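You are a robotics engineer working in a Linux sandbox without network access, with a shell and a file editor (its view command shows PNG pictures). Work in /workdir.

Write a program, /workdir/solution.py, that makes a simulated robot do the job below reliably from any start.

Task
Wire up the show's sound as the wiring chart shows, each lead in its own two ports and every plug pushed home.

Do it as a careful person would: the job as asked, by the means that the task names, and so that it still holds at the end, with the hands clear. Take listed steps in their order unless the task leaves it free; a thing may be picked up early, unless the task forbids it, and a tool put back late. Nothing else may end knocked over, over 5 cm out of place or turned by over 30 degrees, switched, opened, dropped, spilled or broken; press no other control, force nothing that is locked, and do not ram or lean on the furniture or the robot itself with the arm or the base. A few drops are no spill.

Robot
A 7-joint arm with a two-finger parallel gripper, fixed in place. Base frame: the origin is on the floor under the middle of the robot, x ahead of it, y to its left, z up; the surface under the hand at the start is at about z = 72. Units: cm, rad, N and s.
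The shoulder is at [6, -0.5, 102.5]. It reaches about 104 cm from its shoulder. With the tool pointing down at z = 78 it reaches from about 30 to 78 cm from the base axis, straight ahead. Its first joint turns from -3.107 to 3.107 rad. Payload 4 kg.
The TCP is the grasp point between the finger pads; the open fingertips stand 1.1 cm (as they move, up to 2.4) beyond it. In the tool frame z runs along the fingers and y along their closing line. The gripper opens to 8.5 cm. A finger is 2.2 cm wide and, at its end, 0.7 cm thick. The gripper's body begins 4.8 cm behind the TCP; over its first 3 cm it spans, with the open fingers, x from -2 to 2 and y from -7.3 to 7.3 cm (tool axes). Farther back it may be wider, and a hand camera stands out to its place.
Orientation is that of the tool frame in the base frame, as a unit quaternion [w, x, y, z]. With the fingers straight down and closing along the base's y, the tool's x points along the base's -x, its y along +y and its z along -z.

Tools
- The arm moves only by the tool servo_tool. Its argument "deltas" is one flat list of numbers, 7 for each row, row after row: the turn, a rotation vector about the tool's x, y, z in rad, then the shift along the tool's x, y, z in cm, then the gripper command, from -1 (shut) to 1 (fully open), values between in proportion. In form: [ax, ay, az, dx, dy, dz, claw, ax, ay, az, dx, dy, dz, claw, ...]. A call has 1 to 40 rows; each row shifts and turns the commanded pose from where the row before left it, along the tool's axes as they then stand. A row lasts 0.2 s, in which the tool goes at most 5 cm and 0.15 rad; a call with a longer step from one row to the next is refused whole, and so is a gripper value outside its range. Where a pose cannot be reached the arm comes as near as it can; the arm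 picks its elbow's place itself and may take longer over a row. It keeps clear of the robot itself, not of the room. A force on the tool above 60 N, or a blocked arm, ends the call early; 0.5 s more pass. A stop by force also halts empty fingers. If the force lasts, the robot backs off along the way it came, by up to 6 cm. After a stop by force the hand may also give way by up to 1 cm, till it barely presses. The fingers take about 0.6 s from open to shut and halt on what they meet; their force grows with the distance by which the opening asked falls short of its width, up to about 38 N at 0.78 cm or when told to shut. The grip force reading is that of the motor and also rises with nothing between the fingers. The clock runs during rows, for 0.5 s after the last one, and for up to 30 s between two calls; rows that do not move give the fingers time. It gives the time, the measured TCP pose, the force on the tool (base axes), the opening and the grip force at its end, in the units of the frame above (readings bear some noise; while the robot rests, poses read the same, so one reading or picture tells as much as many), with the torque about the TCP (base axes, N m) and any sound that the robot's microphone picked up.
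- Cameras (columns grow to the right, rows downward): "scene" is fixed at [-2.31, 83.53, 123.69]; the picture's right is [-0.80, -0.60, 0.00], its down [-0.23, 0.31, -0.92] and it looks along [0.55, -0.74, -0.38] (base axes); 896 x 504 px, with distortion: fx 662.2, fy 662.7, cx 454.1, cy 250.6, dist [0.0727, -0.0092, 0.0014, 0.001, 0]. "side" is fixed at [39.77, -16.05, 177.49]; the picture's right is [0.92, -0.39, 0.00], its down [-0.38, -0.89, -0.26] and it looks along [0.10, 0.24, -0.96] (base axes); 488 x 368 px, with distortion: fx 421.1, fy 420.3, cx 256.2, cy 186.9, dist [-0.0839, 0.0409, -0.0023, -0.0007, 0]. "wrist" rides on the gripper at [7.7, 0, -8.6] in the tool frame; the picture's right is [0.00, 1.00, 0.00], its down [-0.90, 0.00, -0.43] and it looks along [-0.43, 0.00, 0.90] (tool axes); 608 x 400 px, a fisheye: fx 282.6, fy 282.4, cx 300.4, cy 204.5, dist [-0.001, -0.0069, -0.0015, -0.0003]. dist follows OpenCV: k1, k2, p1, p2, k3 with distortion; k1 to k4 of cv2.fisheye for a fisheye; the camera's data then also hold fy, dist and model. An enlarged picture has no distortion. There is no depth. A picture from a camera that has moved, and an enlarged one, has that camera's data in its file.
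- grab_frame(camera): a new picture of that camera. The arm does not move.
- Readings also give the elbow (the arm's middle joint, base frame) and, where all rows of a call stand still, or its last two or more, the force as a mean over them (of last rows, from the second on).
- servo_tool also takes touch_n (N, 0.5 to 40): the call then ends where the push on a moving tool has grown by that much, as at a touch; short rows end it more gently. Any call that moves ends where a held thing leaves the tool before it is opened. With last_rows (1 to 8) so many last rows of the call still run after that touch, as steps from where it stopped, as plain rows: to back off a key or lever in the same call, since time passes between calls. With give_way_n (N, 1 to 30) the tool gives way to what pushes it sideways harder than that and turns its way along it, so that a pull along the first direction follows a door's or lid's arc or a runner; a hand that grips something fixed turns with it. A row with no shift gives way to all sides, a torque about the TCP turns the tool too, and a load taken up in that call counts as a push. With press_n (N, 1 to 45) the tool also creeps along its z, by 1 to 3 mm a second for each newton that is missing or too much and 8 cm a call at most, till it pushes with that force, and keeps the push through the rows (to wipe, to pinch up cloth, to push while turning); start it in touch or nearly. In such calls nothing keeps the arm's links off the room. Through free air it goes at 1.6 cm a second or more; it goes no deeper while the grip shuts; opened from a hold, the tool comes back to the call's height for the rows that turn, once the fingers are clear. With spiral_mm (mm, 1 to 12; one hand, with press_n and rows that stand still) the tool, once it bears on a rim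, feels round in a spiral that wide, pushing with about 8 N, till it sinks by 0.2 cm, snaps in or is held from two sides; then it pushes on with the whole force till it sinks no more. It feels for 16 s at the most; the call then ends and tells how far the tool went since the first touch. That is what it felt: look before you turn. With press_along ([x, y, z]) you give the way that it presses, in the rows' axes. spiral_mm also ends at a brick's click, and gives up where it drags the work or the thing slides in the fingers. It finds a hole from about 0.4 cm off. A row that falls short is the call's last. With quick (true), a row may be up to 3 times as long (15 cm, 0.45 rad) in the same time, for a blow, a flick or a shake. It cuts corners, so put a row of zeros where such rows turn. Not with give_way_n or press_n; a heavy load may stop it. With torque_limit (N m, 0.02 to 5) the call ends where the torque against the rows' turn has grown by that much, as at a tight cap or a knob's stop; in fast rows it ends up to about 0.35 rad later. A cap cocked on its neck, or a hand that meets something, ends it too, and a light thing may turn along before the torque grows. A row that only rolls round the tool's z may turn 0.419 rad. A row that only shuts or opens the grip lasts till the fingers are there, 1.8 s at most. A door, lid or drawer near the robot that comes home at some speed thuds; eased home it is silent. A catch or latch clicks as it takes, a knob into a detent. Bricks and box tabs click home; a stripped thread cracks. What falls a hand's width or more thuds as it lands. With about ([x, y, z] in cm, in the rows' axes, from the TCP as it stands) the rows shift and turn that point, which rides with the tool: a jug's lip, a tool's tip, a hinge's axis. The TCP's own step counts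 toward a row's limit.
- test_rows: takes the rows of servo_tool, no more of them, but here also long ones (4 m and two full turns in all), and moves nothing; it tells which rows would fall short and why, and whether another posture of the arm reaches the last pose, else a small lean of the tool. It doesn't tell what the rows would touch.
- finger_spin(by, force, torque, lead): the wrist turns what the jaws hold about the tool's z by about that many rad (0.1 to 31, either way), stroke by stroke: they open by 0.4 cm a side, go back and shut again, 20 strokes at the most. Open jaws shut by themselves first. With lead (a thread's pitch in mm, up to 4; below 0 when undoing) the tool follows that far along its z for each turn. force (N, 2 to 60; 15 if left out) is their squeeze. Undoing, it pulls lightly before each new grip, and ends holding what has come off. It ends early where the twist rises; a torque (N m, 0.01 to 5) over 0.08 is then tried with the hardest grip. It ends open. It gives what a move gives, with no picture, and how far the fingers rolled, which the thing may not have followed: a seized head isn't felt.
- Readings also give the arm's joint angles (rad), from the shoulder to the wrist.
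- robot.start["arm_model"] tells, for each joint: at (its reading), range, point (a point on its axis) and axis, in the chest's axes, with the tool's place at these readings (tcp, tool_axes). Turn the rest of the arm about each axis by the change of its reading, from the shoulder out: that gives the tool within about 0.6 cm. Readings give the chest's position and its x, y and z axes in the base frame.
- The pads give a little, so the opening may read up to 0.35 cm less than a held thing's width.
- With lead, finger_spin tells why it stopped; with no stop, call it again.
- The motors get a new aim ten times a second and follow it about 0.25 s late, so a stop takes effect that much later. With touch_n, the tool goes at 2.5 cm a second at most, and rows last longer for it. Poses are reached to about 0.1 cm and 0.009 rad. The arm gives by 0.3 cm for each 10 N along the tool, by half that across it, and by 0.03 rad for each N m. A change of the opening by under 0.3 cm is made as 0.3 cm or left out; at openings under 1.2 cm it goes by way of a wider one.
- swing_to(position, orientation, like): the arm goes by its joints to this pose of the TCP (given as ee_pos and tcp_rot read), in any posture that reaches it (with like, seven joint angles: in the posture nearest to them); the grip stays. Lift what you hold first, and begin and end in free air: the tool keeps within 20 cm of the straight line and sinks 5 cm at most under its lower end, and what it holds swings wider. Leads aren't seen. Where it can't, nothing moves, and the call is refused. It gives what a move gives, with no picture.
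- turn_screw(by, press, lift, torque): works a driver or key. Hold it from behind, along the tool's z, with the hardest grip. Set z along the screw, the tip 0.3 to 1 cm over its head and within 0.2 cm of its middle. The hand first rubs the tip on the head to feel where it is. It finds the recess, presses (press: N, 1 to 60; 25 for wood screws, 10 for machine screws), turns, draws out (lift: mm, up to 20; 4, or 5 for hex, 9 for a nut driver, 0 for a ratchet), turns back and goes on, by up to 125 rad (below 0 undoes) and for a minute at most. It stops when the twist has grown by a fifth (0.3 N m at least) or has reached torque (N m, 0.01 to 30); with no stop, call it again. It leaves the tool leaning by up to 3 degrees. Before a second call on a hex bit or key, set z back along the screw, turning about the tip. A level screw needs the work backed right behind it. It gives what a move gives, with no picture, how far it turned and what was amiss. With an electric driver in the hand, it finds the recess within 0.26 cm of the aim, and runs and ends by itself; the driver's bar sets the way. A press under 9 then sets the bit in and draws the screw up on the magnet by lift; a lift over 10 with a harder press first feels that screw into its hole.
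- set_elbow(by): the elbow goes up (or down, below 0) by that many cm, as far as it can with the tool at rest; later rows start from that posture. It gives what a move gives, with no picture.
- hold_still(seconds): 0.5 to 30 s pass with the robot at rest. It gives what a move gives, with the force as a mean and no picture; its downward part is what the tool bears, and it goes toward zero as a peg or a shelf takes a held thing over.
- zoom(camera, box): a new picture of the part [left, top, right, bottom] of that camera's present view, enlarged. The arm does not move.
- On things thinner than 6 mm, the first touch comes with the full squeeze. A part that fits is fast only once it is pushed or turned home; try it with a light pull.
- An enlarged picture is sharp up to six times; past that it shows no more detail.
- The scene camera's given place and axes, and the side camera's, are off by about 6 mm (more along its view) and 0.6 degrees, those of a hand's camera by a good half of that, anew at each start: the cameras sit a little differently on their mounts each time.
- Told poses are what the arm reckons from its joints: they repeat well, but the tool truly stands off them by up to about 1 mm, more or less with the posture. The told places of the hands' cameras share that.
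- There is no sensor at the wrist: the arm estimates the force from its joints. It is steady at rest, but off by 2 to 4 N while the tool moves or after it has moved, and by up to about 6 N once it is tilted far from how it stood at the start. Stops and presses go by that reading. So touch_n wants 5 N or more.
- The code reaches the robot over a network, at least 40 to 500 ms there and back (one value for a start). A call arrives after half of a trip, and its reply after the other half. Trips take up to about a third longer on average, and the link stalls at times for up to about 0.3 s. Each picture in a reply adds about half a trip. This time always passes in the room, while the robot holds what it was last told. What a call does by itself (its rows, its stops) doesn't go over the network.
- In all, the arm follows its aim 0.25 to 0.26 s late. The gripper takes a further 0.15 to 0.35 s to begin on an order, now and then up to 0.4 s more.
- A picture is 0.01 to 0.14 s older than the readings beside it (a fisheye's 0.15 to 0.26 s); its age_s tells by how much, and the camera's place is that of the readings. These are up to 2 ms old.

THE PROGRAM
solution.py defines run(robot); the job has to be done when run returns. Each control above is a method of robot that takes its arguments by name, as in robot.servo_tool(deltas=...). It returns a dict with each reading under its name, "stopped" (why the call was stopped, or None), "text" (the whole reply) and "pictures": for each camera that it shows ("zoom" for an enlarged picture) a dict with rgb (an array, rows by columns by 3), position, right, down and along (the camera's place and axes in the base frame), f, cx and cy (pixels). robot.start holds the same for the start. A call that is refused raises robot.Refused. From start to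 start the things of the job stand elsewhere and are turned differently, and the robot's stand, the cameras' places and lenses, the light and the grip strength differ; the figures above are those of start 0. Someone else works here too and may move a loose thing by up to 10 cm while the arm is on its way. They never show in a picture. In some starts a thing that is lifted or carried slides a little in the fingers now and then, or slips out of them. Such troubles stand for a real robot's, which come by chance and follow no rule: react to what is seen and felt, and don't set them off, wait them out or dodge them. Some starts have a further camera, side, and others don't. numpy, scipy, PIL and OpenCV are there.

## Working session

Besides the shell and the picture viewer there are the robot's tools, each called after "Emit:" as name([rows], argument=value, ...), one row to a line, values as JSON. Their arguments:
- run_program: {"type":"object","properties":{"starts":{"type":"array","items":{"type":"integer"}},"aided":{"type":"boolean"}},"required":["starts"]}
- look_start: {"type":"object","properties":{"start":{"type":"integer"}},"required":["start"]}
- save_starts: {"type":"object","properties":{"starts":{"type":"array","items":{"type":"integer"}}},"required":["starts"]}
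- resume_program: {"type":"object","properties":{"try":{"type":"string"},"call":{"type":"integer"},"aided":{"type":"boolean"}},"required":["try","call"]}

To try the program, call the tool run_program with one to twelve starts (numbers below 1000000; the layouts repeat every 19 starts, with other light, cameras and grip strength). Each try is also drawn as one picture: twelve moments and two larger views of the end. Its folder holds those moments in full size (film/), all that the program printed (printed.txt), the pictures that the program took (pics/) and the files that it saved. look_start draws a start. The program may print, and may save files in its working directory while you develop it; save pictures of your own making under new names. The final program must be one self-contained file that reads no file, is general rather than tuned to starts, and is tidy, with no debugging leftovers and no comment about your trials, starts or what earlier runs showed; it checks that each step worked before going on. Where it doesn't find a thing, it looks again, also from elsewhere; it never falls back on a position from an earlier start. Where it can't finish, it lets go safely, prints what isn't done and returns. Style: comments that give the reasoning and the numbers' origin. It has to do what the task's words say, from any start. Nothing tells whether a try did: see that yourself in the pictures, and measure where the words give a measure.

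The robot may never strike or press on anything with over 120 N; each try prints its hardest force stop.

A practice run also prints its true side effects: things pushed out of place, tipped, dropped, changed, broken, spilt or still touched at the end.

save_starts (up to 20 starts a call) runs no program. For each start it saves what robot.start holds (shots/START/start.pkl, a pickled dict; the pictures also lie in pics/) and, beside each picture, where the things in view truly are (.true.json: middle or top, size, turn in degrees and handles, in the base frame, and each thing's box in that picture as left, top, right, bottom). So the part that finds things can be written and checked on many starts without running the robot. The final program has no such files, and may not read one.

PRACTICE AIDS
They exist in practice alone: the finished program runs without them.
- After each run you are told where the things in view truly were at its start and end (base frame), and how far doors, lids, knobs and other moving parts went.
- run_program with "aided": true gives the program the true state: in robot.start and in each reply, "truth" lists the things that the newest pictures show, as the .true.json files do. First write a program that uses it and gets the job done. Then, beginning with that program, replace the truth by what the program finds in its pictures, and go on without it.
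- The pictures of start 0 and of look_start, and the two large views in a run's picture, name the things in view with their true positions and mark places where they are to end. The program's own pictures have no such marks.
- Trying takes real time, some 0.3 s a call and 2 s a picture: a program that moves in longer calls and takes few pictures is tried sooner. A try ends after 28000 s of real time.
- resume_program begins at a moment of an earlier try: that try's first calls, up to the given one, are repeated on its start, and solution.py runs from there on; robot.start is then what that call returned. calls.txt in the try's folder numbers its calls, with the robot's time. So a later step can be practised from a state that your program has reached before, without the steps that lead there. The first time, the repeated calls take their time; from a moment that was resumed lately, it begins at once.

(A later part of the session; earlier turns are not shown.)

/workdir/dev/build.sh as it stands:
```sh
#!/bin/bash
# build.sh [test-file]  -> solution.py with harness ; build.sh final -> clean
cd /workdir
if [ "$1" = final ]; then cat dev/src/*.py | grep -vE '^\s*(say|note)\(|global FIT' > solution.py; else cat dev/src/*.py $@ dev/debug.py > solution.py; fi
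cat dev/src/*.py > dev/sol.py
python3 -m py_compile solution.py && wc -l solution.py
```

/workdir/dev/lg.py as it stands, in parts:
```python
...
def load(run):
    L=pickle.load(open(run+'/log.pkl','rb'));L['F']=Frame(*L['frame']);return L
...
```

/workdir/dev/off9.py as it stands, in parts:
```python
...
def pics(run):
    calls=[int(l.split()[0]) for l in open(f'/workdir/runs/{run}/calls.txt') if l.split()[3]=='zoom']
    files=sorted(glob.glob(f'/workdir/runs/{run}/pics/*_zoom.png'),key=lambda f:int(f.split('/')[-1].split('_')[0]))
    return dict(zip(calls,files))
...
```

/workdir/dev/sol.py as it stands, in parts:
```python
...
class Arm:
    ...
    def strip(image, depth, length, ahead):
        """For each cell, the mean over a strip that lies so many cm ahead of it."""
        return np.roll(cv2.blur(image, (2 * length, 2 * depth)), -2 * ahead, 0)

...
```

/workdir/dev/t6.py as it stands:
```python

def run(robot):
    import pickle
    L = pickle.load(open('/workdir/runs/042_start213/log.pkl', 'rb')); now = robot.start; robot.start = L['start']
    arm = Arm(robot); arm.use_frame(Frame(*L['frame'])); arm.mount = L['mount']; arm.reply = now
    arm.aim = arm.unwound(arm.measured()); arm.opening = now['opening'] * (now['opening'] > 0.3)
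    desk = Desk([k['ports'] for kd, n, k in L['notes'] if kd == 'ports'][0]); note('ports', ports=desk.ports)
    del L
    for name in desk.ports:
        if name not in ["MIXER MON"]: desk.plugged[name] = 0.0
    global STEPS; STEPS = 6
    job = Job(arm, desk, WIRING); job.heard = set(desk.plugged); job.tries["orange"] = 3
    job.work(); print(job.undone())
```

```bash
cd /workdir && ls dev/*.py dev/*.sh | tr '\n' ' '; echo; cat dev/mont.py; ls runs/056_start316/pics/*_zoom.png | sed 's/.*pics.//; s/_zoom.png//' | tr '\n' ' '; echo; ls runs/056_start319/pics/*_zoom.png | sed 's/.*pics.//; s/_zoom.png//' | tr '\n' ' '; echo; cat runs/056_start316/pics/603_zoom.json; ls runs/056_start316/pics | wc -l; ls runs | tr '\n' ' '
```

```text
dev/base.py dev/build.sh dev/ch1.py dev/closes.py dev/cmp.py dev/debug.py dev/ed1.py dev/ed2.py dev/ed3.py dev/ed4.py dev/final_v1.py dev/final_v2.py dev/fit1.py dev/fit2.py dev/fit3.py dev/fit4.py dev/fit5.py dev/grips.py dev/handview.py dev/lay.py dev/lg.py dev/mkhands.py dev/mont.py dev/off1.py dev/off10.py dev/off11.py dev/off12.py dev/off2.py dev/off3.py dev/off4.py dev/off5.py dev/off6.py dev/off7.py dev/off8.py dev/off9.py dev/pick.py dev/pr.sh dev/rect.py dev/rehome.sh dev/replay.py dev/resume.sh dev/resume2.sh dev/rings.py dev/rough.py dev/sc1.py dev/seat1.py dev/seats.py dev/show.py dev/show.sh dev/sol.py dev/sol_old.py dev/strip.py dev/strips.py dev/sum.sh dev/t0.py dev/t1.py dev/t2.py dev/t3.py dev/t4.py dev/t5.py dev/t6.py dev/t7.py dev/t8.py dev/t9.py dev/tidy.py dev/zn.py dev/zs.py 
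import cv2,numpy as np,sys
def mont(files,out,cols,scale=1.0,labels=None):
    ims=[]
    for i,f in enumerate(files):
        im=cv2.imread(f) if isinstance(f,str) else f.copy()
        if scale!=1: im=cv2.resize(im,None,fx=scale,fy=scale,interpolation=cv2.INTER_AREA if scale<1 else cv2.INTER_CUBIC)
        cv2.putText(im,str(labels[i]) if labels else (f[-28:] if isinstance(f,str) else str(i)),(5,18),0,0.55,(0,255,255),1,cv2.LINE_AA)
        ims.append(im)
    h=max(i.shape[0] for i in ims);w=max(i.shape[1] for i in ims)
    rows=(len(ims)+cols-1)//cols
    M=np.zeros((rows*h,cols*w,3),np.uint8)
    for k,im in enumerate(ims):
        M[(k//cols)*h:(k//cols)*h+im.shape[0],(k%cols)*w:(k%cols)*w+im.shape[1]]=im
    cv2.imwrite(out,M)
if __name__=='__main__':
    mont(sys.argv[4:],sys.argv[1],int(sys.argv[2]),float(sys.argv[3]))
007 010 014 018 022 025 029 035 041 045 050 051 052 053 054 055 056 058 059 060 061 062 063 067 071 075 079 096 104 119 122 127 130 134 148 156 159 162 167 170 184 192 195 198 203 206 219 227 234 237 241 255 262 265 269 282 289 293 297 300 303 316 324 327 330 333 347 350 354 357 371 378 381 384 388 392 404 412 419 422 425 429 441 449 452 455 458 472 478 481 484 497 505 508 511 514 518 531 538 545 549 552 555 567 575 578 581 584 587 590 593 596 599 603 606 609 613 
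003 007 010 014 017 021 024 028 031 035 038 039 040 041 042 043 044 045 046 047 048 049 050 054 058 065 069 084 092 096 101 104 108 122 130 144 147 151 154 157 172 180 183 186 190 207 211 216 220 233 241 244 247 252 266 274 281 286 298 306 309 312 315 319 331 339 342 346 349 364 367 374 377 391 398 403 406 409 413 426 433 439 443 449 453 467 475 481 487 494 497 509 517 529 532 535 542 545 557 565 569 572 575 578 590 598 601 604 607 610 613 616 619 622 625 628 631 634 
{"position": [27.35, -42.85, 100.05], "right": [-1.0, -0.0016, 0.0002], "down": [-0.0015, 0.9637, 0.2669], "along": [-0.0006, 0.2669, -0.9637], "f": 1709.3, "cx": 301.1, "cy": 1044.5, "age_s": 0.186}240
002_start1 003_start0 004_start0 005_start0 006_start0 007_start0 008_start0 009_start0 010_start0 011_start0 012_start0 012_start1 012_start10 012_start11 012_start2 012_start3 012_start4 012_start5 012_start6 012_start7 012_start8 012_start9 013_start0 013_start1 013_start2 013_start3 013_start4 013_start5 014_start0 014_start1 014_start11 014_start2 014_start3 014_start9 015_start104 015_start28 015_start47 015_start66 015_start85 015_start9 016_start0 016_start1 016_start11 016_start2 016_start3 016_start9 017_start28 017_start47 017_start66 017_start9 018_start10 018_start12 018_start13 018_start4 018_start5 018_start6 018_start7 018_start8 019_start4 020_start10 021_start14 021_start15 021_start16 021_start17 021_start18 021_start19 021_start21 021_start30 022_start10 022_start18 022_start21 022_start30 022_start5 022_start6 023_start20 023_start22 023_start23 023_start25 023_start26 023_start29 023_start37 023_start49 024_start20 025_start20 026_start20 027_start20 028_start24 028_start26 028_start27 028_start31 028_start33 028_start34 028_start35 028_start38 028_start39 028_start45 029_start39 030_start45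 031_start41 031_start44 031_start48 031_start52 031_start53 031_start56 031_start58 031_start64 032_start56 033_start133 033_start135 033_start137 033_start138 033_start141 033_start142 033_start144 033_start145 033_start146 033_start149 033_start150 033_start151 034_start142 035_start142 036_start142 037_start149 038_start53 039_start41 040_start200 040_start201 040_start202 040_start203 040_start204 040_start205 040_start206 040_start207 040_start208 040_start209 041_start210 041_start211 041_start212 041_start213 041_start214 041_start215 041_start216 041_start217 041_start218 042_start212 042_start213 043_start212 044_start212 045_start212 046_start212 047_start212 048_start141 049_start41 050_start137 051_start213 052_start213 053_start229 053_start230 053_start231 053_start232 053_start233 053_start234 053_start235 053_start236 053_start237 053_start240 054_start137 055_start212 056_start304 056_start314 056_start315 056_start316 056_start317 056_start318 056_start319 056_start320 056_start321 056_start322 
```

```bash
cd /workdir && cat > dev/sameport.py <<'E'
import json,glob,sys,numpy as np
run,n=sys.argv[1],sys.argv[2]
ref=np.array(json.load(open(f'runs/{run}/pics/{n}_zoom.json'))['position'])
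for f in sorted(glob.glob(f'runs/{run}/pics/*_zoom.json')):
    if np.linalg.norm(np.array(json.load(open(f))['position'])-ref)<0.6: print(f.replace('.json','.png'),end=' ')
E
A=$(python3 dev/sameport.py 056_start316 603); B=$(python3 dev/sameport.py 056_start319 631); echo $A $B; python3 dev/mont.py dev/chk/o3.png 2 1.0 $A $B; cat dev/seats.py; cat dev/seat1.py | head -50
```

```text
runs/056_start316/pics/505_zoom.png runs/056_start316/pics/603_zoom.png runs/056_start319/pics/241_zoom.png runs/056_start319/pics/631_zoom.png
"""seats.py out cols scale RUN:call,call  -> montage of the zoom pictures of these calls"""
import sys,pickle,cv2,numpy as np
from mont import mont
ims=[];names=[]
for a in sys.argv[4:]:
    r,ns=a.split(':');L=pickle.load(open('/workdir/runs/%s/log.pkl'%r,'rb'))
    for n in ns.split(','):
        im=L['log'][int(n)-1][2]['pictures']['zoom']['rgb'][...,::-1];s=300/max(im.shape[:2])
        ims.append(cv2.resize(im,None,fx=s,fy=s,interpolation=cv2.INTER_AREA));names.append(r[9:]+':'+n)
mont(ims,sys.argv[1],int(sys.argv[2]),float(sys.argv[3]),names)
from off1 import *
import sol
W={"red": ("HOST OUT", "MIXER IN 2"), "blue": ("GUEST OUT", "MIXER IN 3"), "yellow": ("STOVE OUT", "MIXER IN 1"),
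          "white": ("MIXER A", "RECORDER A"), "green": ("MIXER B", "RECORDER B"), "orange": ("MIXER MON", "SPEAKER IN")}
C={n:c for c in W for n in W[c]}
ims=[];lab=[]
for s in (0,1,2,3,9,11):
    L=load('runs/014_start%d'%s);P=ports_of(L);out=[]
    for v,k in after(L,'seat'):
        n=k['name'];g=measure_gap(v,P[n],SIZES[C[n]]);f=sol.FIT
        measure_gap(v,P[n]+[0,2.2,0],SIZES[C[n]])
        out.append('%s%s %s %.2f(%.2f)'%(C[n][0],'*' if k['snapped'] else '',g is not None and round(g,2),f,sol.FIT))
        if f<0.62 or (g is not None and g>0.1): ims.append(bgr(v.rgb));lab.append('%d %s'%(s,out[-1]))
    print(s,' | '.join(out))
    hs=after(L,'hand');out=[]
    for v,k in hs[1::2][:6]:
        h=Hold(k['hold']['front'],k['hold']['tilt']);t0=time.time();m=measure_hold(v,k['pose'],h,k['plug']['size'])
        out.append('%.2f %s'%(sol.FIT,m and round(np.degrees(m.tilt-h.tilt))))
    print('   ',out,round(time.time()-t0,1))
mont(ims[:15],'dev/m1.png',5,0.5,lab)
```

View /workdir/dev/chk/o3.png

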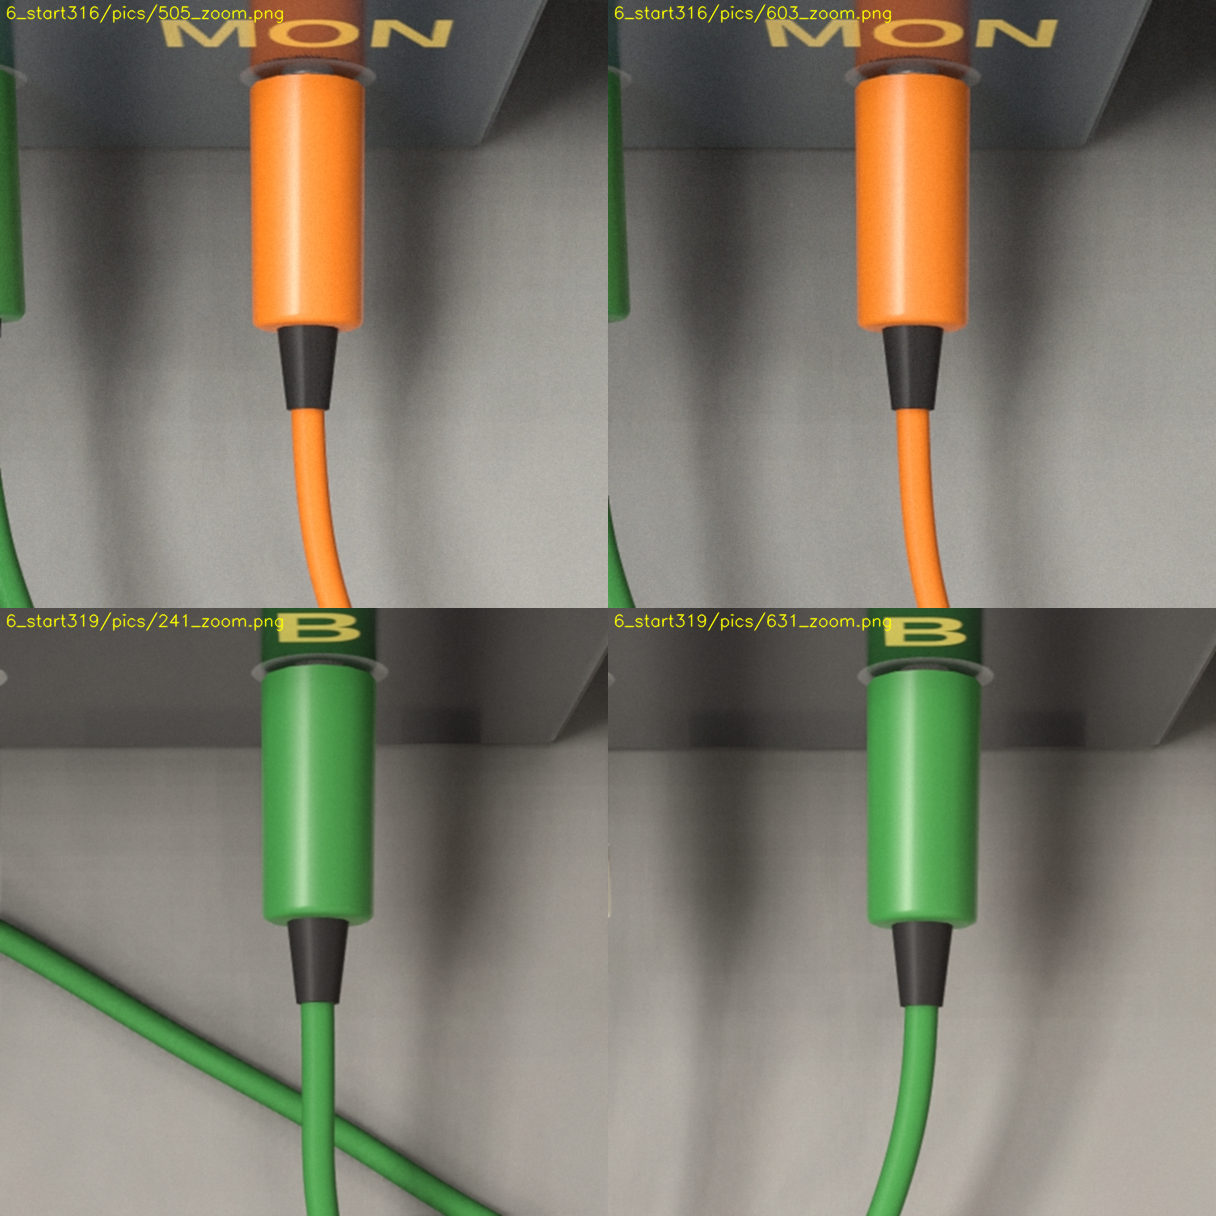

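```bash
cd /workdir && cat > dev/noses.py <<'E'
"""noses.py out run... : the noses of the last twelve seat pictures of each run"""
import sys,glob,cv2,numpy as np
rows=[]
for r in sys.argv[2:]:
    fs=sorted(glob.glob(f'runs/{r}/pics/*_zoom.png'),key=lambda f:int(f.split('/')[-1].split('_')[0]))[-12:]
    row=[]
    for f in fs:
        im=cv2.imread(f);h,w=im.shape[:2]
        c=im[20:130,w//2-85:w//2+85]
        c=cv2.resize(c,(136,88),interpolation=cv2.INTER_AREA)
        row.append(c)
    row=np.hstack(row);cv2.putText(row,r[-3:],(2,84),0,0.5,(0,255,255),1,cv2.LINE_AA)
    rows.append(row)
cv2.imwrite(sys.argv[1],np.vstack(rows))
E
python3 dev/noses.py dev/chk/n1.png $(cd runs; ls -d 056_*)
```

```text
(no output)
```

View /workdir/dev/chk/n1.png

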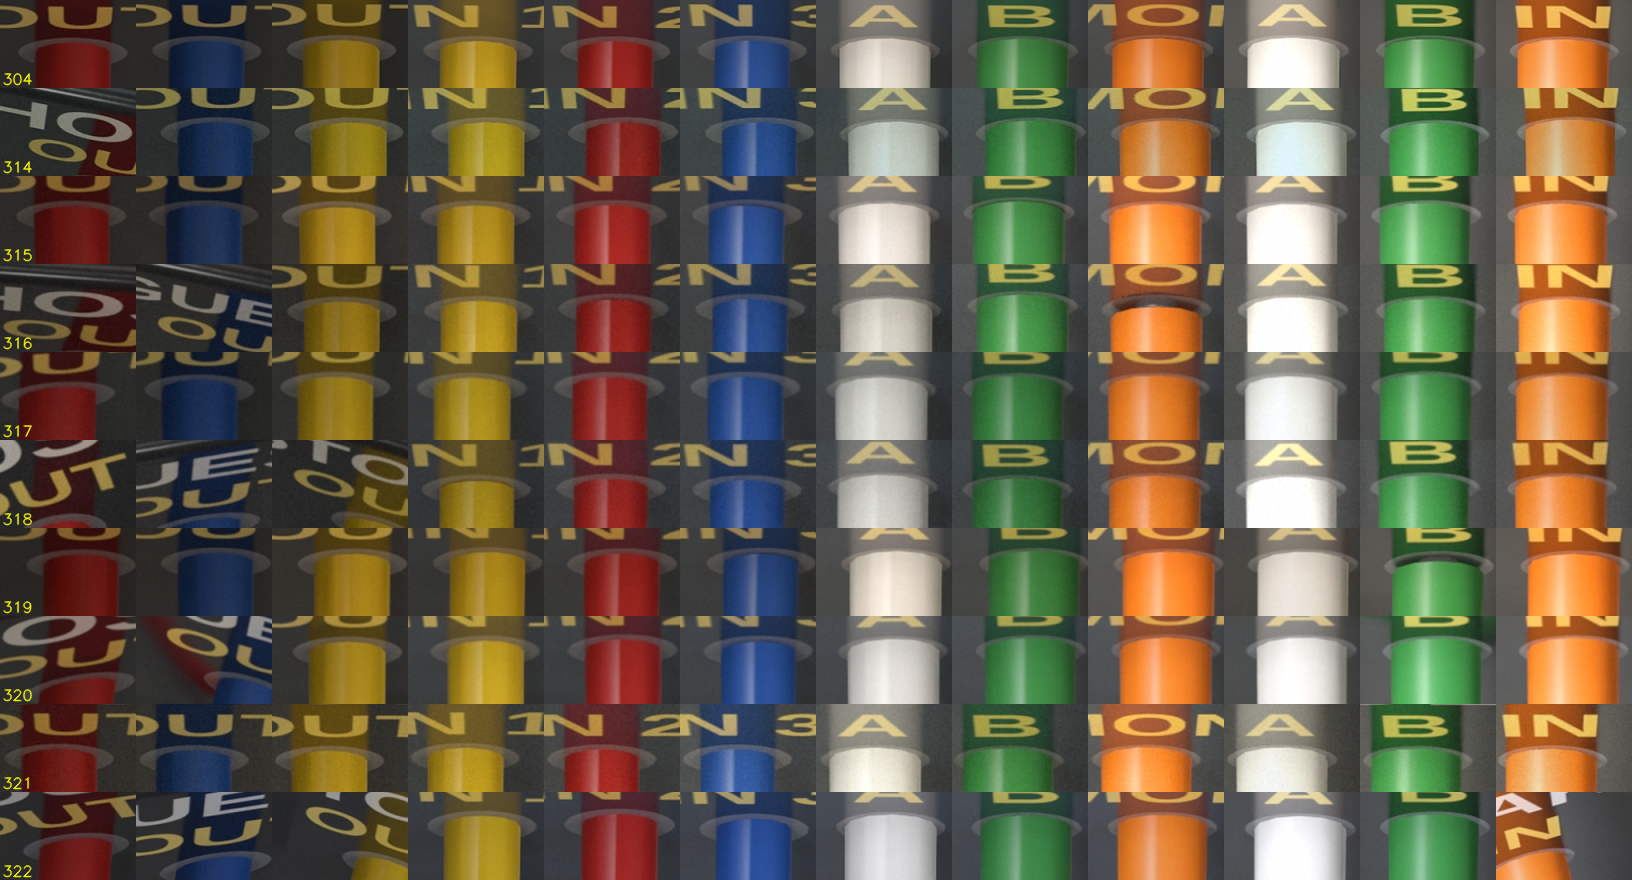

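```bash
cd /workdir && python3 dev/noses.py dev/chk/n2.png $(cd runs; ls -d 053_*) ; python3 dev/noses.py dev/chk/n3.png $(cd runs; ls -d 033_*);  python3 dev/noses.py dev/chk/n4.png $(cd runs; ls -d 040_* 041_*); ls runs/053_start229 runs/033_start133
```

```text
runs/033_start133:
calls.txt
debug.txt
film
film.png
log.pkl
pics
printed.txt
solution.py

runs/053_start229:
calls.txt
debug.txt
film
film.png
log.pkl
pics
printed.txt
solution.py
```

View /workdir/dev/chk/n2.png

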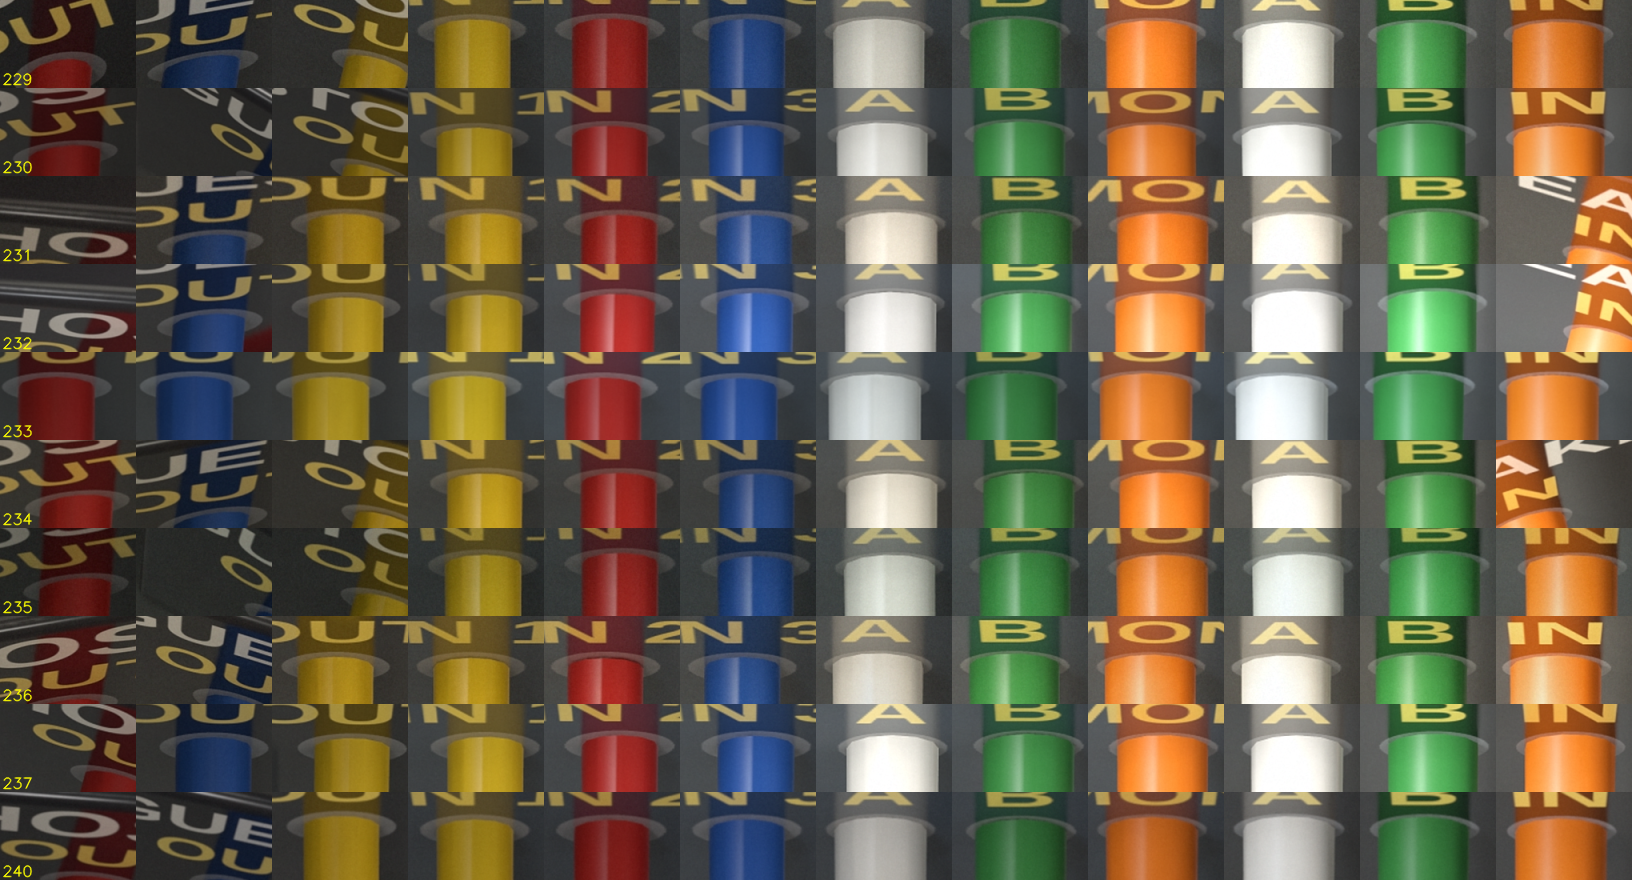

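View /workdir/dev/chk/n3.png

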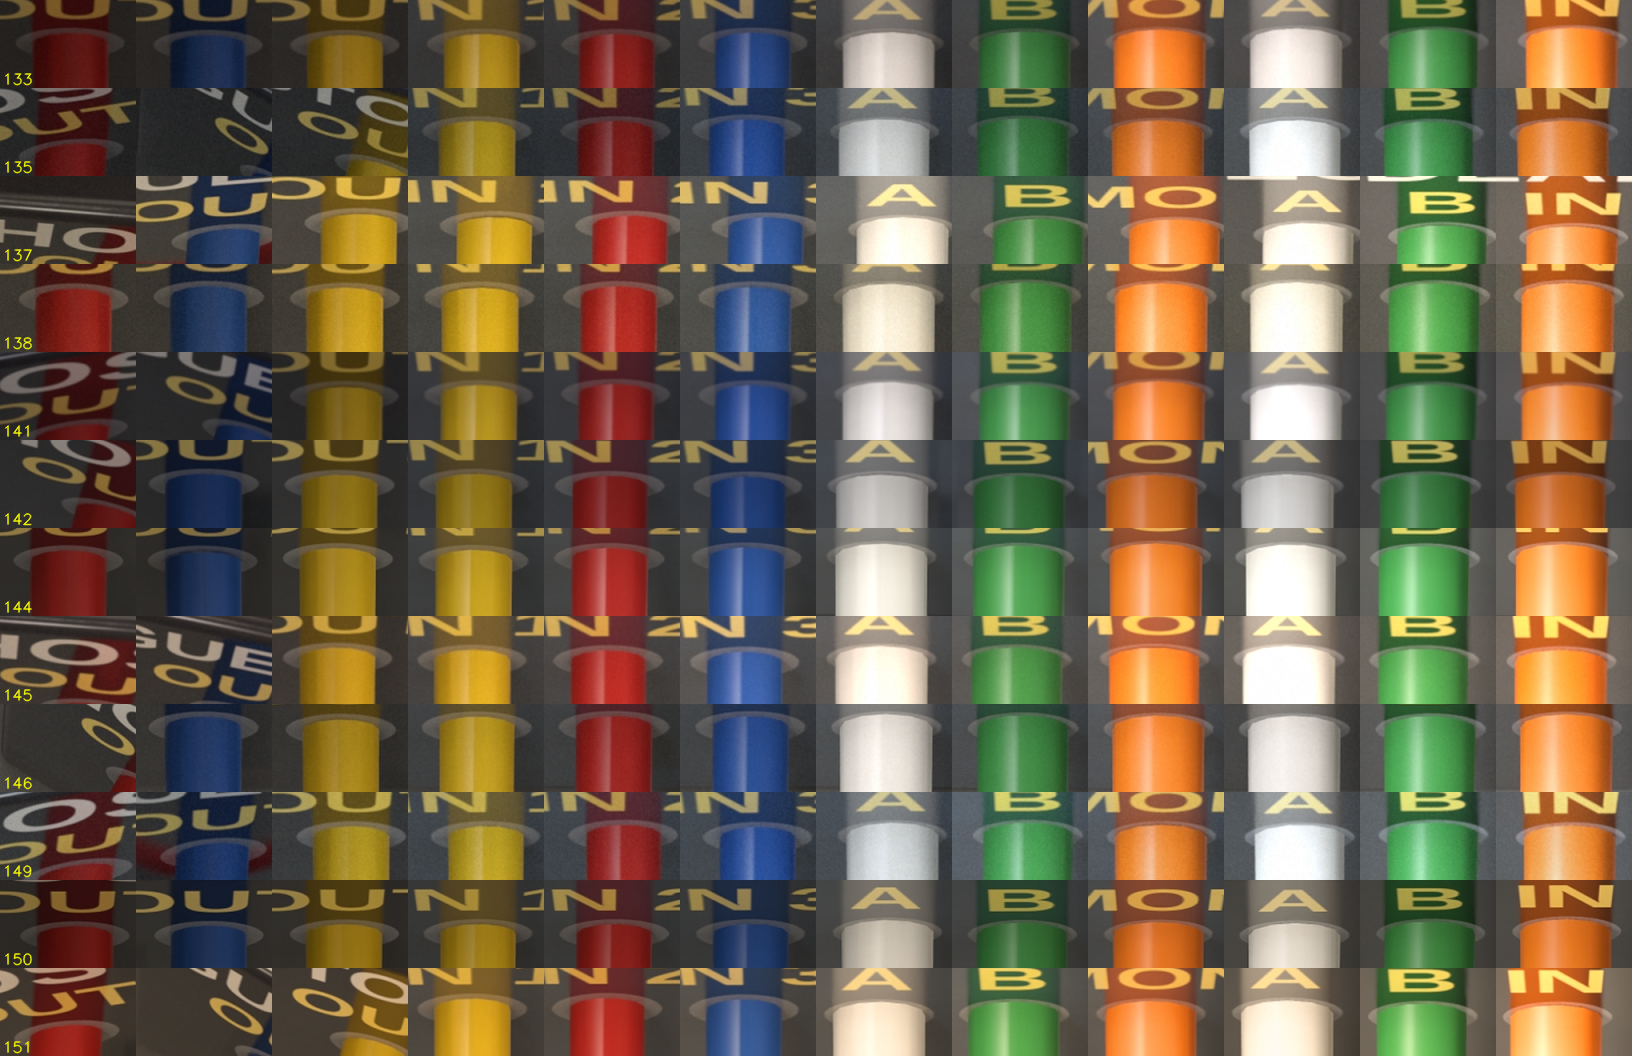

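View /workdir/dev/chk/n4.png

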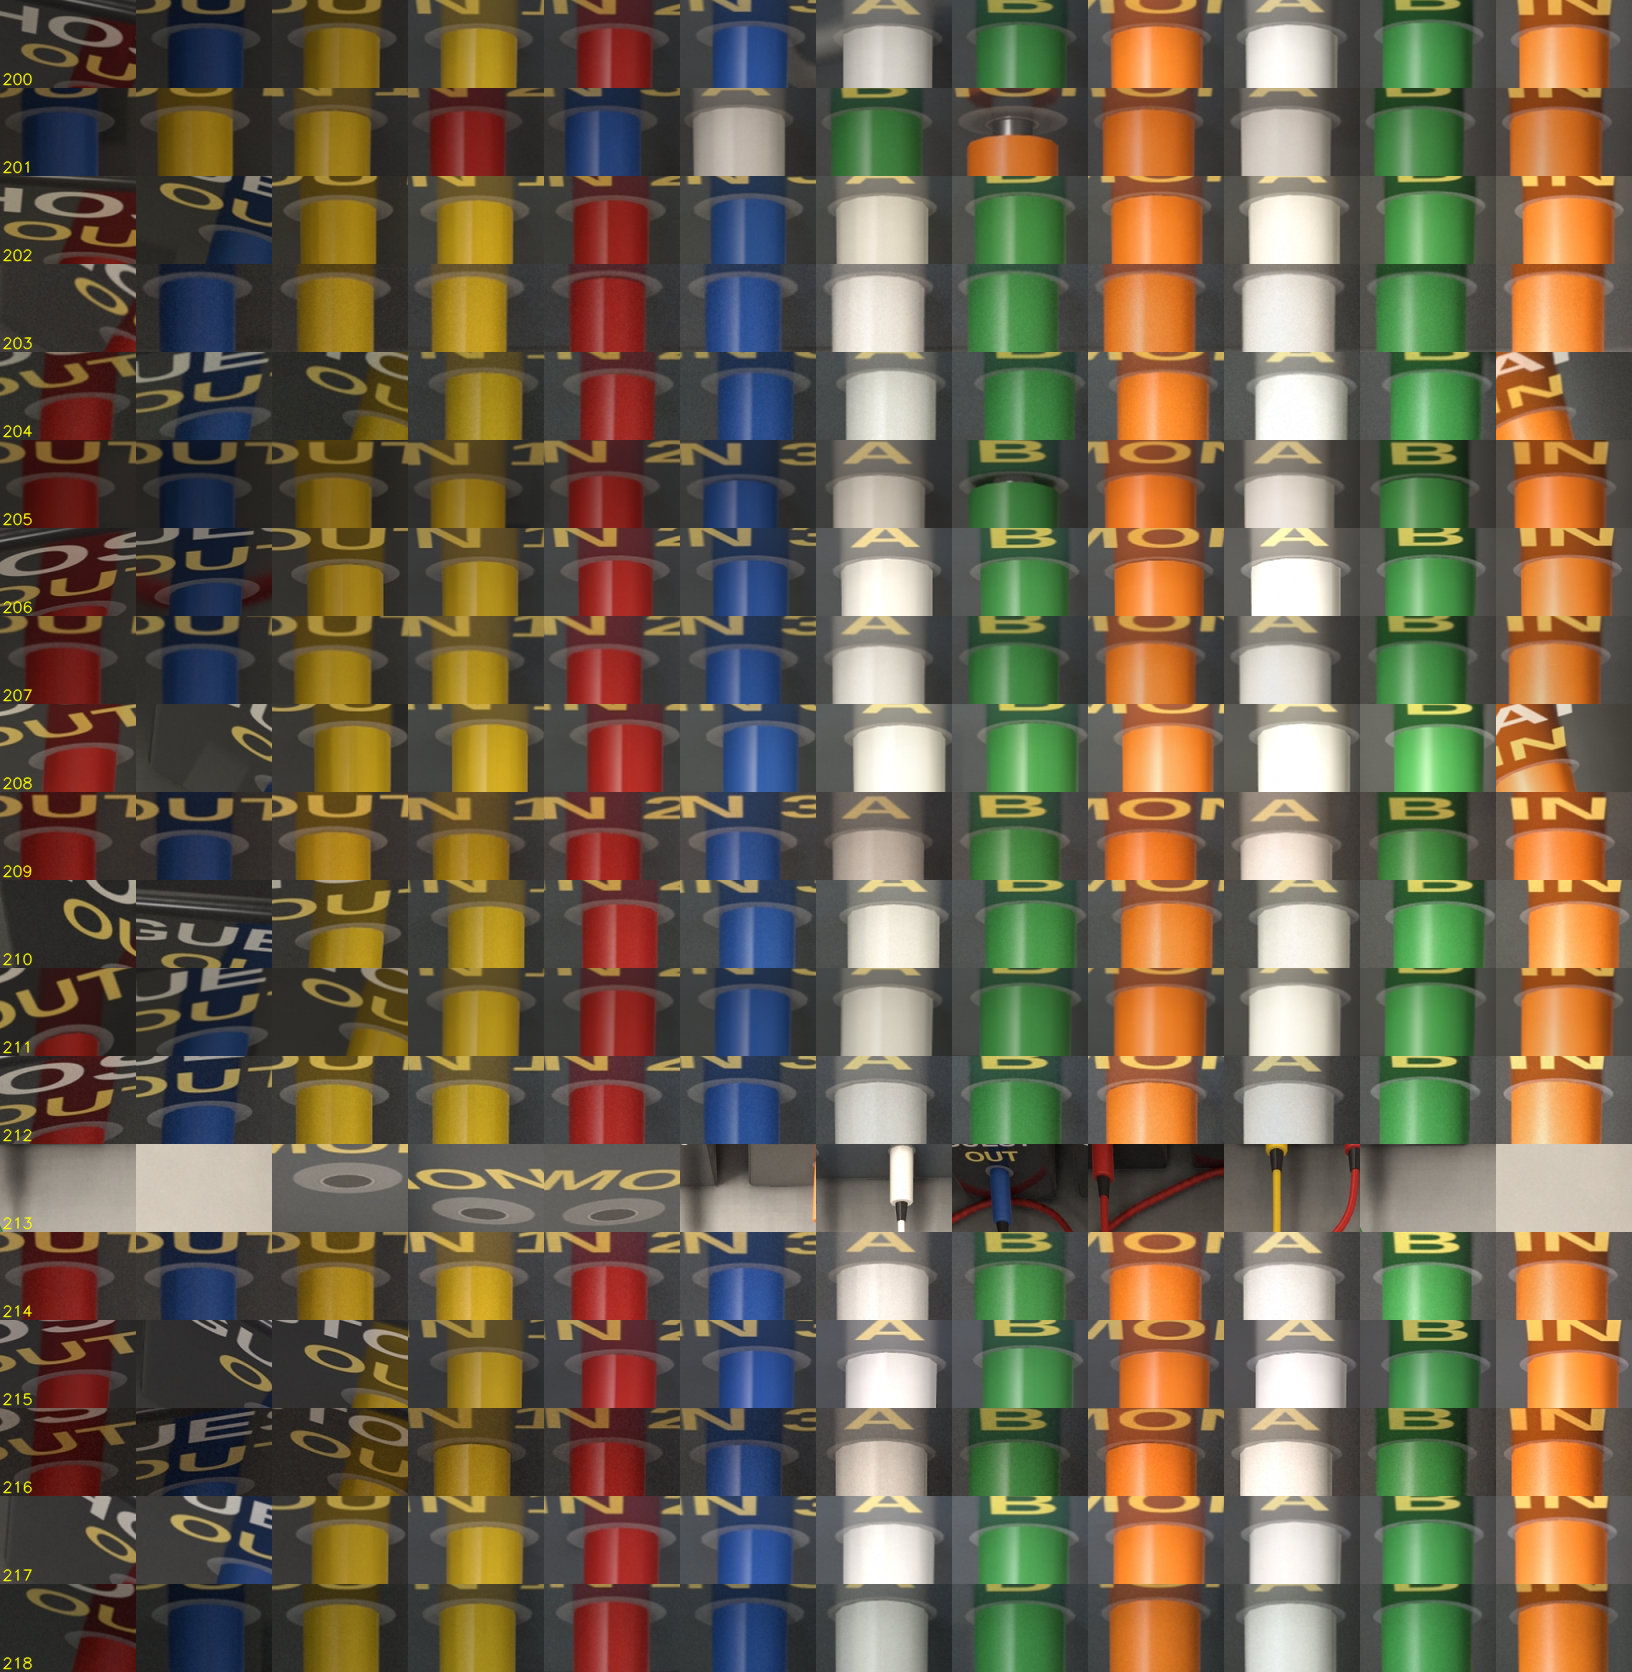

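```bash
cd /workdir && cat dev/resume.sh dev/resume2.sh dev/rehome.sh; cat dev/off1.py | head -40; grep -h "press_n" runs/053_start229/debug.txt | cut -c1-520 | head -8; python3 - <<'E'
import glob
for r,n in (('056_start316',505),('056_start319',241)):
    z=[int(f.split('/')[-1].split('_')[0]) for f in sorted(glob.glob(f'runs/{r}/pics/*_zoom.png'))]
    i=z.index(n)
    L=[l.strip() for l in open(f'runs/{r}/calls.txt')]
    zc=[k for k,l in enumerate(L) if l.endswith('zoom')]
    k=zc[i]; print(r,len(z),len(zc)); print('\n'.join(L[k-10:k+1]))
E
```

```text
#!/bin/bash
# resume.sh RUN CALL STEPS : build a solution.py that goes on with the job from that call
cd /workdir
cat > dev/t6.py <<F

def run(robot):
    import pickle
    L = pickle.load(open('/workdir/runs/$1/log.pkl', 'rb')); now = robot.start; robot.start = L['start']
    arm = Arm(robot); arm.use_frame(Frame(*L['frame'])); arm.mount = L['mount']; arm.reply = now
    arm.aim = arm.unwound(arm.measured()); arm.opening = now['opening'] * (now['opening'] > 0.3)
    desk = Desk([k['ports'] for kd, n, k in L['notes'] if kd == 'ports'][0]); note('ports', ports=desk.ports)
    for kd, n, k in L['notes']:
        if kd == 'seat' and n <= $2: desk.plugged[k['name']] = 0.0
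    global STEPS; STEPS = $3
    job = Job(arm, desk, WIRING); job.troubles = [0]*${4:-0}; job.work(); print(job.undone())
F
dev/build.sh dev/t5.py dev/t6.py
#!/bin/bash
# resume2.sh LOGRUN STEPS "open ports (python list)" [extra python] : go on with the job; frame and ports from another try of the same start
cd /workdir
cat > dev/t6.py <<F

def run(robot):
    import pickle
    L = pickle.load(open('/workdir/runs/$1/log.pkl', 'rb')); now = robot.start; robot.start = L['start']
    arm = Arm(robot); arm.use_frame(Frame(*L['frame'])); arm.mount = L['mount']; arm.reply = now
    arm.aim = arm.unwound(arm.measured()); arm.opening = now['opening'] * (now['opening'] > 0.3)
    desk = Desk([k['ports'] for kd, n, k in L['notes'] if kd == 'ports'][0]); note('ports', ports=desk.ports)
    del L
    for name in desk.ports:
        if name not in $3: desk.plugged[name] = 0.0
    global STEPS; STEPS = $2
    job = Job(arm, desk, WIRING); job.heard = set(desk.plugged); $4
    job.work(); print(job.undone())
F
dev/build.sh dev/t5.py dev/t6.py
#!/bin/bash
# rehome.sh RUN CALL PORT : build a solution.py that pushes that port's plug home from that call
cd /workdir
dev/resume.sh $1 $2 0 > /dev/null
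sed -i "s/job.work(); print(job.undone())/job.see_home('$3'); print(job.desk.plugged['$3'], job.heard)/" dev/t6.py
dev/build.sh dev/t5.py dev/t6.py
from lg import *
import sol,glob
class R:
    Refused=Exception
    def __init__(s,L):s.start=L['start']
def arm_of(L):
    a=Arm(R(L));a.use_frame(L['F']);a.mount=L['mount'];return a
def ports_of(L):
    for k,n,d in L['notes']:
        if k=='ports':return d['ports']
    return {k:np.array([0,v,4.]) for k,v in PORT_PATTERN.items()}
SIZES={c:MINI if c in('red','blue','yellow') else JACK for c in COLOURS}
W={"red": ("HOST OUT", "MIXER IN 2"), "blue": ("GUEST OUT", "MIXER IN 3"), "yellow": ("STOVE OUT", "MIXER IN 1"),
          "white": ("MIXER A", "RECORDER A"), "green": ("MIXER B", "RECORDER B"), "orange": ("MIXER MON", "SPEAKER IN")}
def loose_of(pl):return {c:(SIZES[c],sum(n not in pl for n in W[c])) for c in W if any(n not in pl for n in W[c])}
def tops(L):
    "list of (call number, tiles, plugged)"
    return [(n,[(View(p,L['F'],L['mount']),lo,hi) for _,p,lo,hi in k['tiles']],k['plugged']) for kd,n,k in L['notes'] if kd=='top']
def build(L,t):
    ports=ports_of(L);top=TopView(t[1],loose_of(t[2]),[ports[n] for n in t[2]])
    rgb=np.zeros(top.points.shape,np.float32);best=np.full(top.seen.shape,np.inf);y=top.points[...,1]
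    for v,lo,hi in t[1]:
        c,s=v.sample(top.points);o=np.where(s,abs(y-(lo[1]+hi[1])/2),np.inf);rgb[o<best]=c[o<best];best=np.minimum(best,o)
    top.rgb=rgb;return top
def top_at(L,n,wide=None):
    ts=[t for t in tops(L) if t[0]<=n and (wide is None or (len(t[1])>1)==wide)]
    return build(L,ts[-1])
  #70 servo t=89/129 [ -1.59 -35.73   3.74] [-0.  7.  1.] F[-13.  -2.   2.] o=1.40 q=[ 0.4  0.7  0.4  2.  -0.6  0.5  0.5] {'press_n': 32, 'spiral_mm': 3} the tool went since the first touch: [2.66, 0.02, 0.02] | heard: snap | stopped in row 3: it sank and bears again, or is held from two sides; the commanded pose is now the measured one
  #198 servo t=317/400 [-0.84 36.19  3.46] [-0.  6. 33.] F[-13.  -5.   0.] o=1.21 q=[ 0.8  1.4 -0.6  0.4  0.4  0.9 -1. ] {'press_n': 32, 'spiral_mm': 3} the tool went since the first touch: [1.86, 0.2, -0.23] | heard: snap | stopped in row 3: it sank and bears again, or is held from two sides; the commanded pose is now the measured one
  #237 servo t=383/475 [-0.86 27.96  3.61] [-0.  6. 17.] F[-15.  -4.   1.] o=1.21 q=[ 0.9  1.4 -0.5  0.4  0.4  1.1 -1. ] {'press_n': 32, 'spiral_mm': 3} the tool went since the first touch: [1.87, 0.15, -0.08] | heard: snap | stopped in row 3: it sank and bears again, or is held from two sides; the commanded pose is now the measured one
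  #276 servo t=445/552 [ -1.63 -25.17   3.72] [-0.  6.  0.] F[-14.  -0.   1.] o=1.44 q=[ 0.5  0.7  0.3  1.9 -0.4  0.5 -0. ] {'press_n': 32, 'spiral_mm': 3} the tool went since the first touch: [2.02, 0.05, 0.03] | heard: snap | stopped in row 3: it sank and bears again, or is held from two sides; the commanded pose is now the measured one
  #336 servo t=557/690 [ -1.   -20.37   3.93] [ 0.  7. -2.] F[-13.  -1.   2.] o=1.44 q=[ 0.2  0.8 -0.4  1.8  0.6  0.6 -0.9] {'press_n': 32, 'spiral_mm': 3} the tool went since the first touch: [3.14, 0.1, 0.53] | heard: snap | stopped in row 3: it sank and bears again, or is held from two sides; the commanded pose is now the measured one
  #376 servo t=626/768 [-0.91 19.9   3.53] [-0.  6.  3.] F[-15.  -2.   1.] o=1.17 q=[ 0.9  1.3 -0.1  0.4  0.2  1.3 -1. ] {'press_n': 32, 'spiral_mm': 3} the tool went since the first touch: [1.92, 0.04, -0.14] | heard: snap | stopped in row 3: it sank and bears again, or is held from two sides; the commanded pose is now the measured one
  #413 servo t=687/848 [-0.95 11.67  3.53] [-0.  3. -3.] F[-15.  -2.   2.] o=1.21 q=[ 0.9  1.2 -0.   0.7  0.1  1.3 -0.9] {'press_n': 32, 'spiral_mm': 3} the tool went since the first touch: [2.05, 0.08, -0.27] | heard: snap | stopped in row 3: it sank and bears again, or is held from two sides; the commanded pose is now the measured one
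  #452 servo t=751/932 [-1.04 -7.49  3.87] [-0.  5. -1.] F[-15.  -1.   1.] o=1.40 q=[ 0.9  0.9  0.4  1.5 -0.4  0.8 -0.4] {'press_n': 32, 'spiral_mm': 3} the tool went since the first touch: [2.56, 0.08, 0.28] | heard: snap | stopped in row 3: it sank and bears again, or is held from two sides; the commanded pose is now the measured one
056_start316 117 117
442 850.8 s test_rows
443 855.9 s servo_tool
444 856.5 s zoom
445 858.6 s servo_tool
446 865.0 s servo_tool
447 866.7 s servo_tool
448 868.6 s servo_tool
449 869.2 s test_rows
450 871.4 s servo_tool
451 873.3 s servo_tool
452 873.8 s zoom
056_start319 118 118
200 275.9 s servo_tool
201 275.9 s test_rows
202 281.1 s servo_tool
203 281.2 s zoom
204 282.9 s servo_tool
205 288.3 s servo_tool
206 289.5 s servo_tool
207 291.3 s servo_tool
208 291.6 s test_rows
209 293.3 s servo_tool
210 293.4 s zoom
```

```bash
cd /workdir && sed -n 985,1002p dev/final_v2.py && cat > solution.py <<'E'
import numpy as np
def short(r): return ' | '.join(l for l in r['text'].split('\n') if not l.startswith(('joint','elbow','chest','clock')))
def run(robot):
    print(short(robot.start))
    robot.zoom(camera='wrist', box=[240,120,360,240])
    r=robot.hold_still(seconds=1); print(short(r))
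    a=np.radians(8)
    for n,f in ((15,32),(10,8)):
        r=robot.servo_tool(deltas=[0,0,0,0,0,0,-1]*n,press_n=f,press_along=[float(np.cos(a)),0,float(np.sin(a))]); print(short(r))
    robot.zoom(camera='wrist', box=[240,120,360,240])
E
```

```text
        for plug in self.plugs:
            if plug is not target and plug.score > SURE:
                r, pin_r, pin = plug.size
                sleeve_to_tip = plug.at(np.array([-2.2, 1.4 + pin - pin_r]))
                self.draw(heights, sleeve_to_tip, max(2 * pin_r, 0.5), r + 0.35)
                self.draw(heights, plug.at(np.array([-1.1, 1.1])), 2 * r, 2 * r)
        return heights

# ------------------------------------------------------------------------ planning grasps

PAD = 1.1           # half the width of a finger
FINGER = 0.75       # its thickness at the tip
PUSH, HARD_PUSH = 32, 45        # N; the task says that a plug takes 45 at the most
HOP = 1.4           # a barrel that is lifted this far passes over the other leads
TILT = rad(17)      # of the hand on a plug; see Planner.for_plugging
SAG = rad(10)       # PUSH at the fingertips, 20 cm from the wrist, at 0.03 rad for each N m
```

Emit:
resume_program(try="056_start319", call=205)

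```text
start 319: the program ran to its end; ended at 296 s after 5 calls; force stops 0; side effects: sd green lead a is still touched; picture: runs/057_start319/film.png
truly, at the start (base frame, cm): red lead middle [46.1, 48.6, 72.4]; red plug middle [37.4, 35.9, 72.6], turned 149.0 degrees; red plug middle [40.8, 34.6, 72.6], turned 155.0 degrees; blue lead middle [29.2, 37.5, 72.2]; blue plug middle [36.4, 24.3, 72.6], turned -144.0 degrees; blue plug middle [39.5, 26.5, 72.6], turned -144.0 degrees; yellow lead middle [48.7, 42.4, 72.4]; yellow plug middle [48.0, 26.0, 72.6], turned 180.0 degrees; yellow plug middle [52.8, 29.5, 72.6], turned 176.0 degrees; white lead middle [28.9, 0.3, 72.3]; white plug middle [29.4, 16.2, 72.7], turned 155.0 degrees; white plug middle [33.1, 15.7, 72.7], turned -2.0 degrees; green lead middle [50.6, -11.3, 72.3]; green plug middle [47.9, 3.0, 72.7], turned -161.0 degrees; green plug middle [51.3, 4.6, 72.7], turned 29.0 degrees; orange lead middle [43.4, -1.6, 72.3]
truly, at the end (base frame, cm): red lead middle [46.3, 52.4, 73.4]; red plug middle [52.3, 55.5, 76.0], turned -87.0 degrees; red plug middle [38.8, 36.2, 72.6], turned 153.0 degrees; blue lead middle [35.6, 45.1, 73.0]; blue plug middle [52.3, 47.5, 76.0], turned -91.0 degrees; blue plug middle [38.3, 28.4, 72.6], turned 27.0 degrees; yellow lead middle [47.3, 43.8, 72.4]; yellow plug middle [48.0, 28.4, 72.6], turned -172.0 degrees; yellow plug middle [52.7, 29.8, 72.6], turned -169.0 degrees; white lead middle [28.9, 0.3, 72.3]; white plug middle [29.4, 16.2, 72.7], turned 155.0 degrees; white plug middle [33.1, 15.7, 72.7], turned -2.0 degrees; green lead middle [43.0, -10.2, 72.9]; green plug middle [53.0, -5.6, 76.0], turned -14.0 degrees; green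 plug middle [51.6, 4.7, 72.7], turned 0.0 degrees; orange lead middle [40.1, -20.0, 72.9]
ee_pos: [52.14, -5.61, 78.31] | tcp_rot: [0.005, 0.998, -0.001, 0.063] | wrist_force: [0.3, -1.0, -1.3] | mean force: [-10.31, -1.62, 2.14] | moment: [-0.15, 0.14, 0.06] | opening: 1.43 | grip_force: 32.7 | the tool went since the first touch: [2.85, -0.01, 0.24] | heard: snap | stopped in row 3: it sank and bears again, or is held from two sides; the commanded pose is now the measured one
ee_pos: [52.13, -5.61, 78.31] | tcp_rot: [0.005, 0.998, -0.001, 0.063] | wrist_force: [0.5, -0.6, -0.5] | mean force: [0.39, -0.88, -0.59] | moment: [-0.12, 0.1, 0.07] | opening: 1.43 | grip_force: 32.5
ee_pos: [52.27, -5.63, 78.25] | tcp_rot: [0.005, 1.0, 0.0, 0.03] | wrist_force: [-29.4, 0.8, 12.9] | mean force: [-25.07, -0.55, 12.13] | moment: [-0.14, 0.3, 0.2] | opening: 1.43 | grip_force: 33.1
ee_pos: [52.17, -5.61, 78.21] | tcp_rot: [0.005, 0.999, 0.0, 0.052] | wrist_force: [-8.2, -0.8, 5.0] | mean force: [-14.44, -0.42, 7.2] | moment: [-0.01, 0.59, 0.06] | opening: 1.43 | grip_force: 32.1
```

```bash
cd /workdir && ls runs/057_start319/pics runs/057_start319/film; python3 dev/mont.py dev/chk/o4.png 2 1.0 runs/057_start319/pics/*_zoom.png
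```

```text
runs/057_start319/film:
00_0s.png
01_20s.png
02_38s.png
03_58s.png
04_78s.png
05_106s.png
06_121s.png
07_151s.png
08_182s.png
09_217s.png
10_256s.png
11_296s.png

runs/057_start319/pics:
238_zoom.json
238_zoom.png
242_zoom.json
242_zoom.png
```

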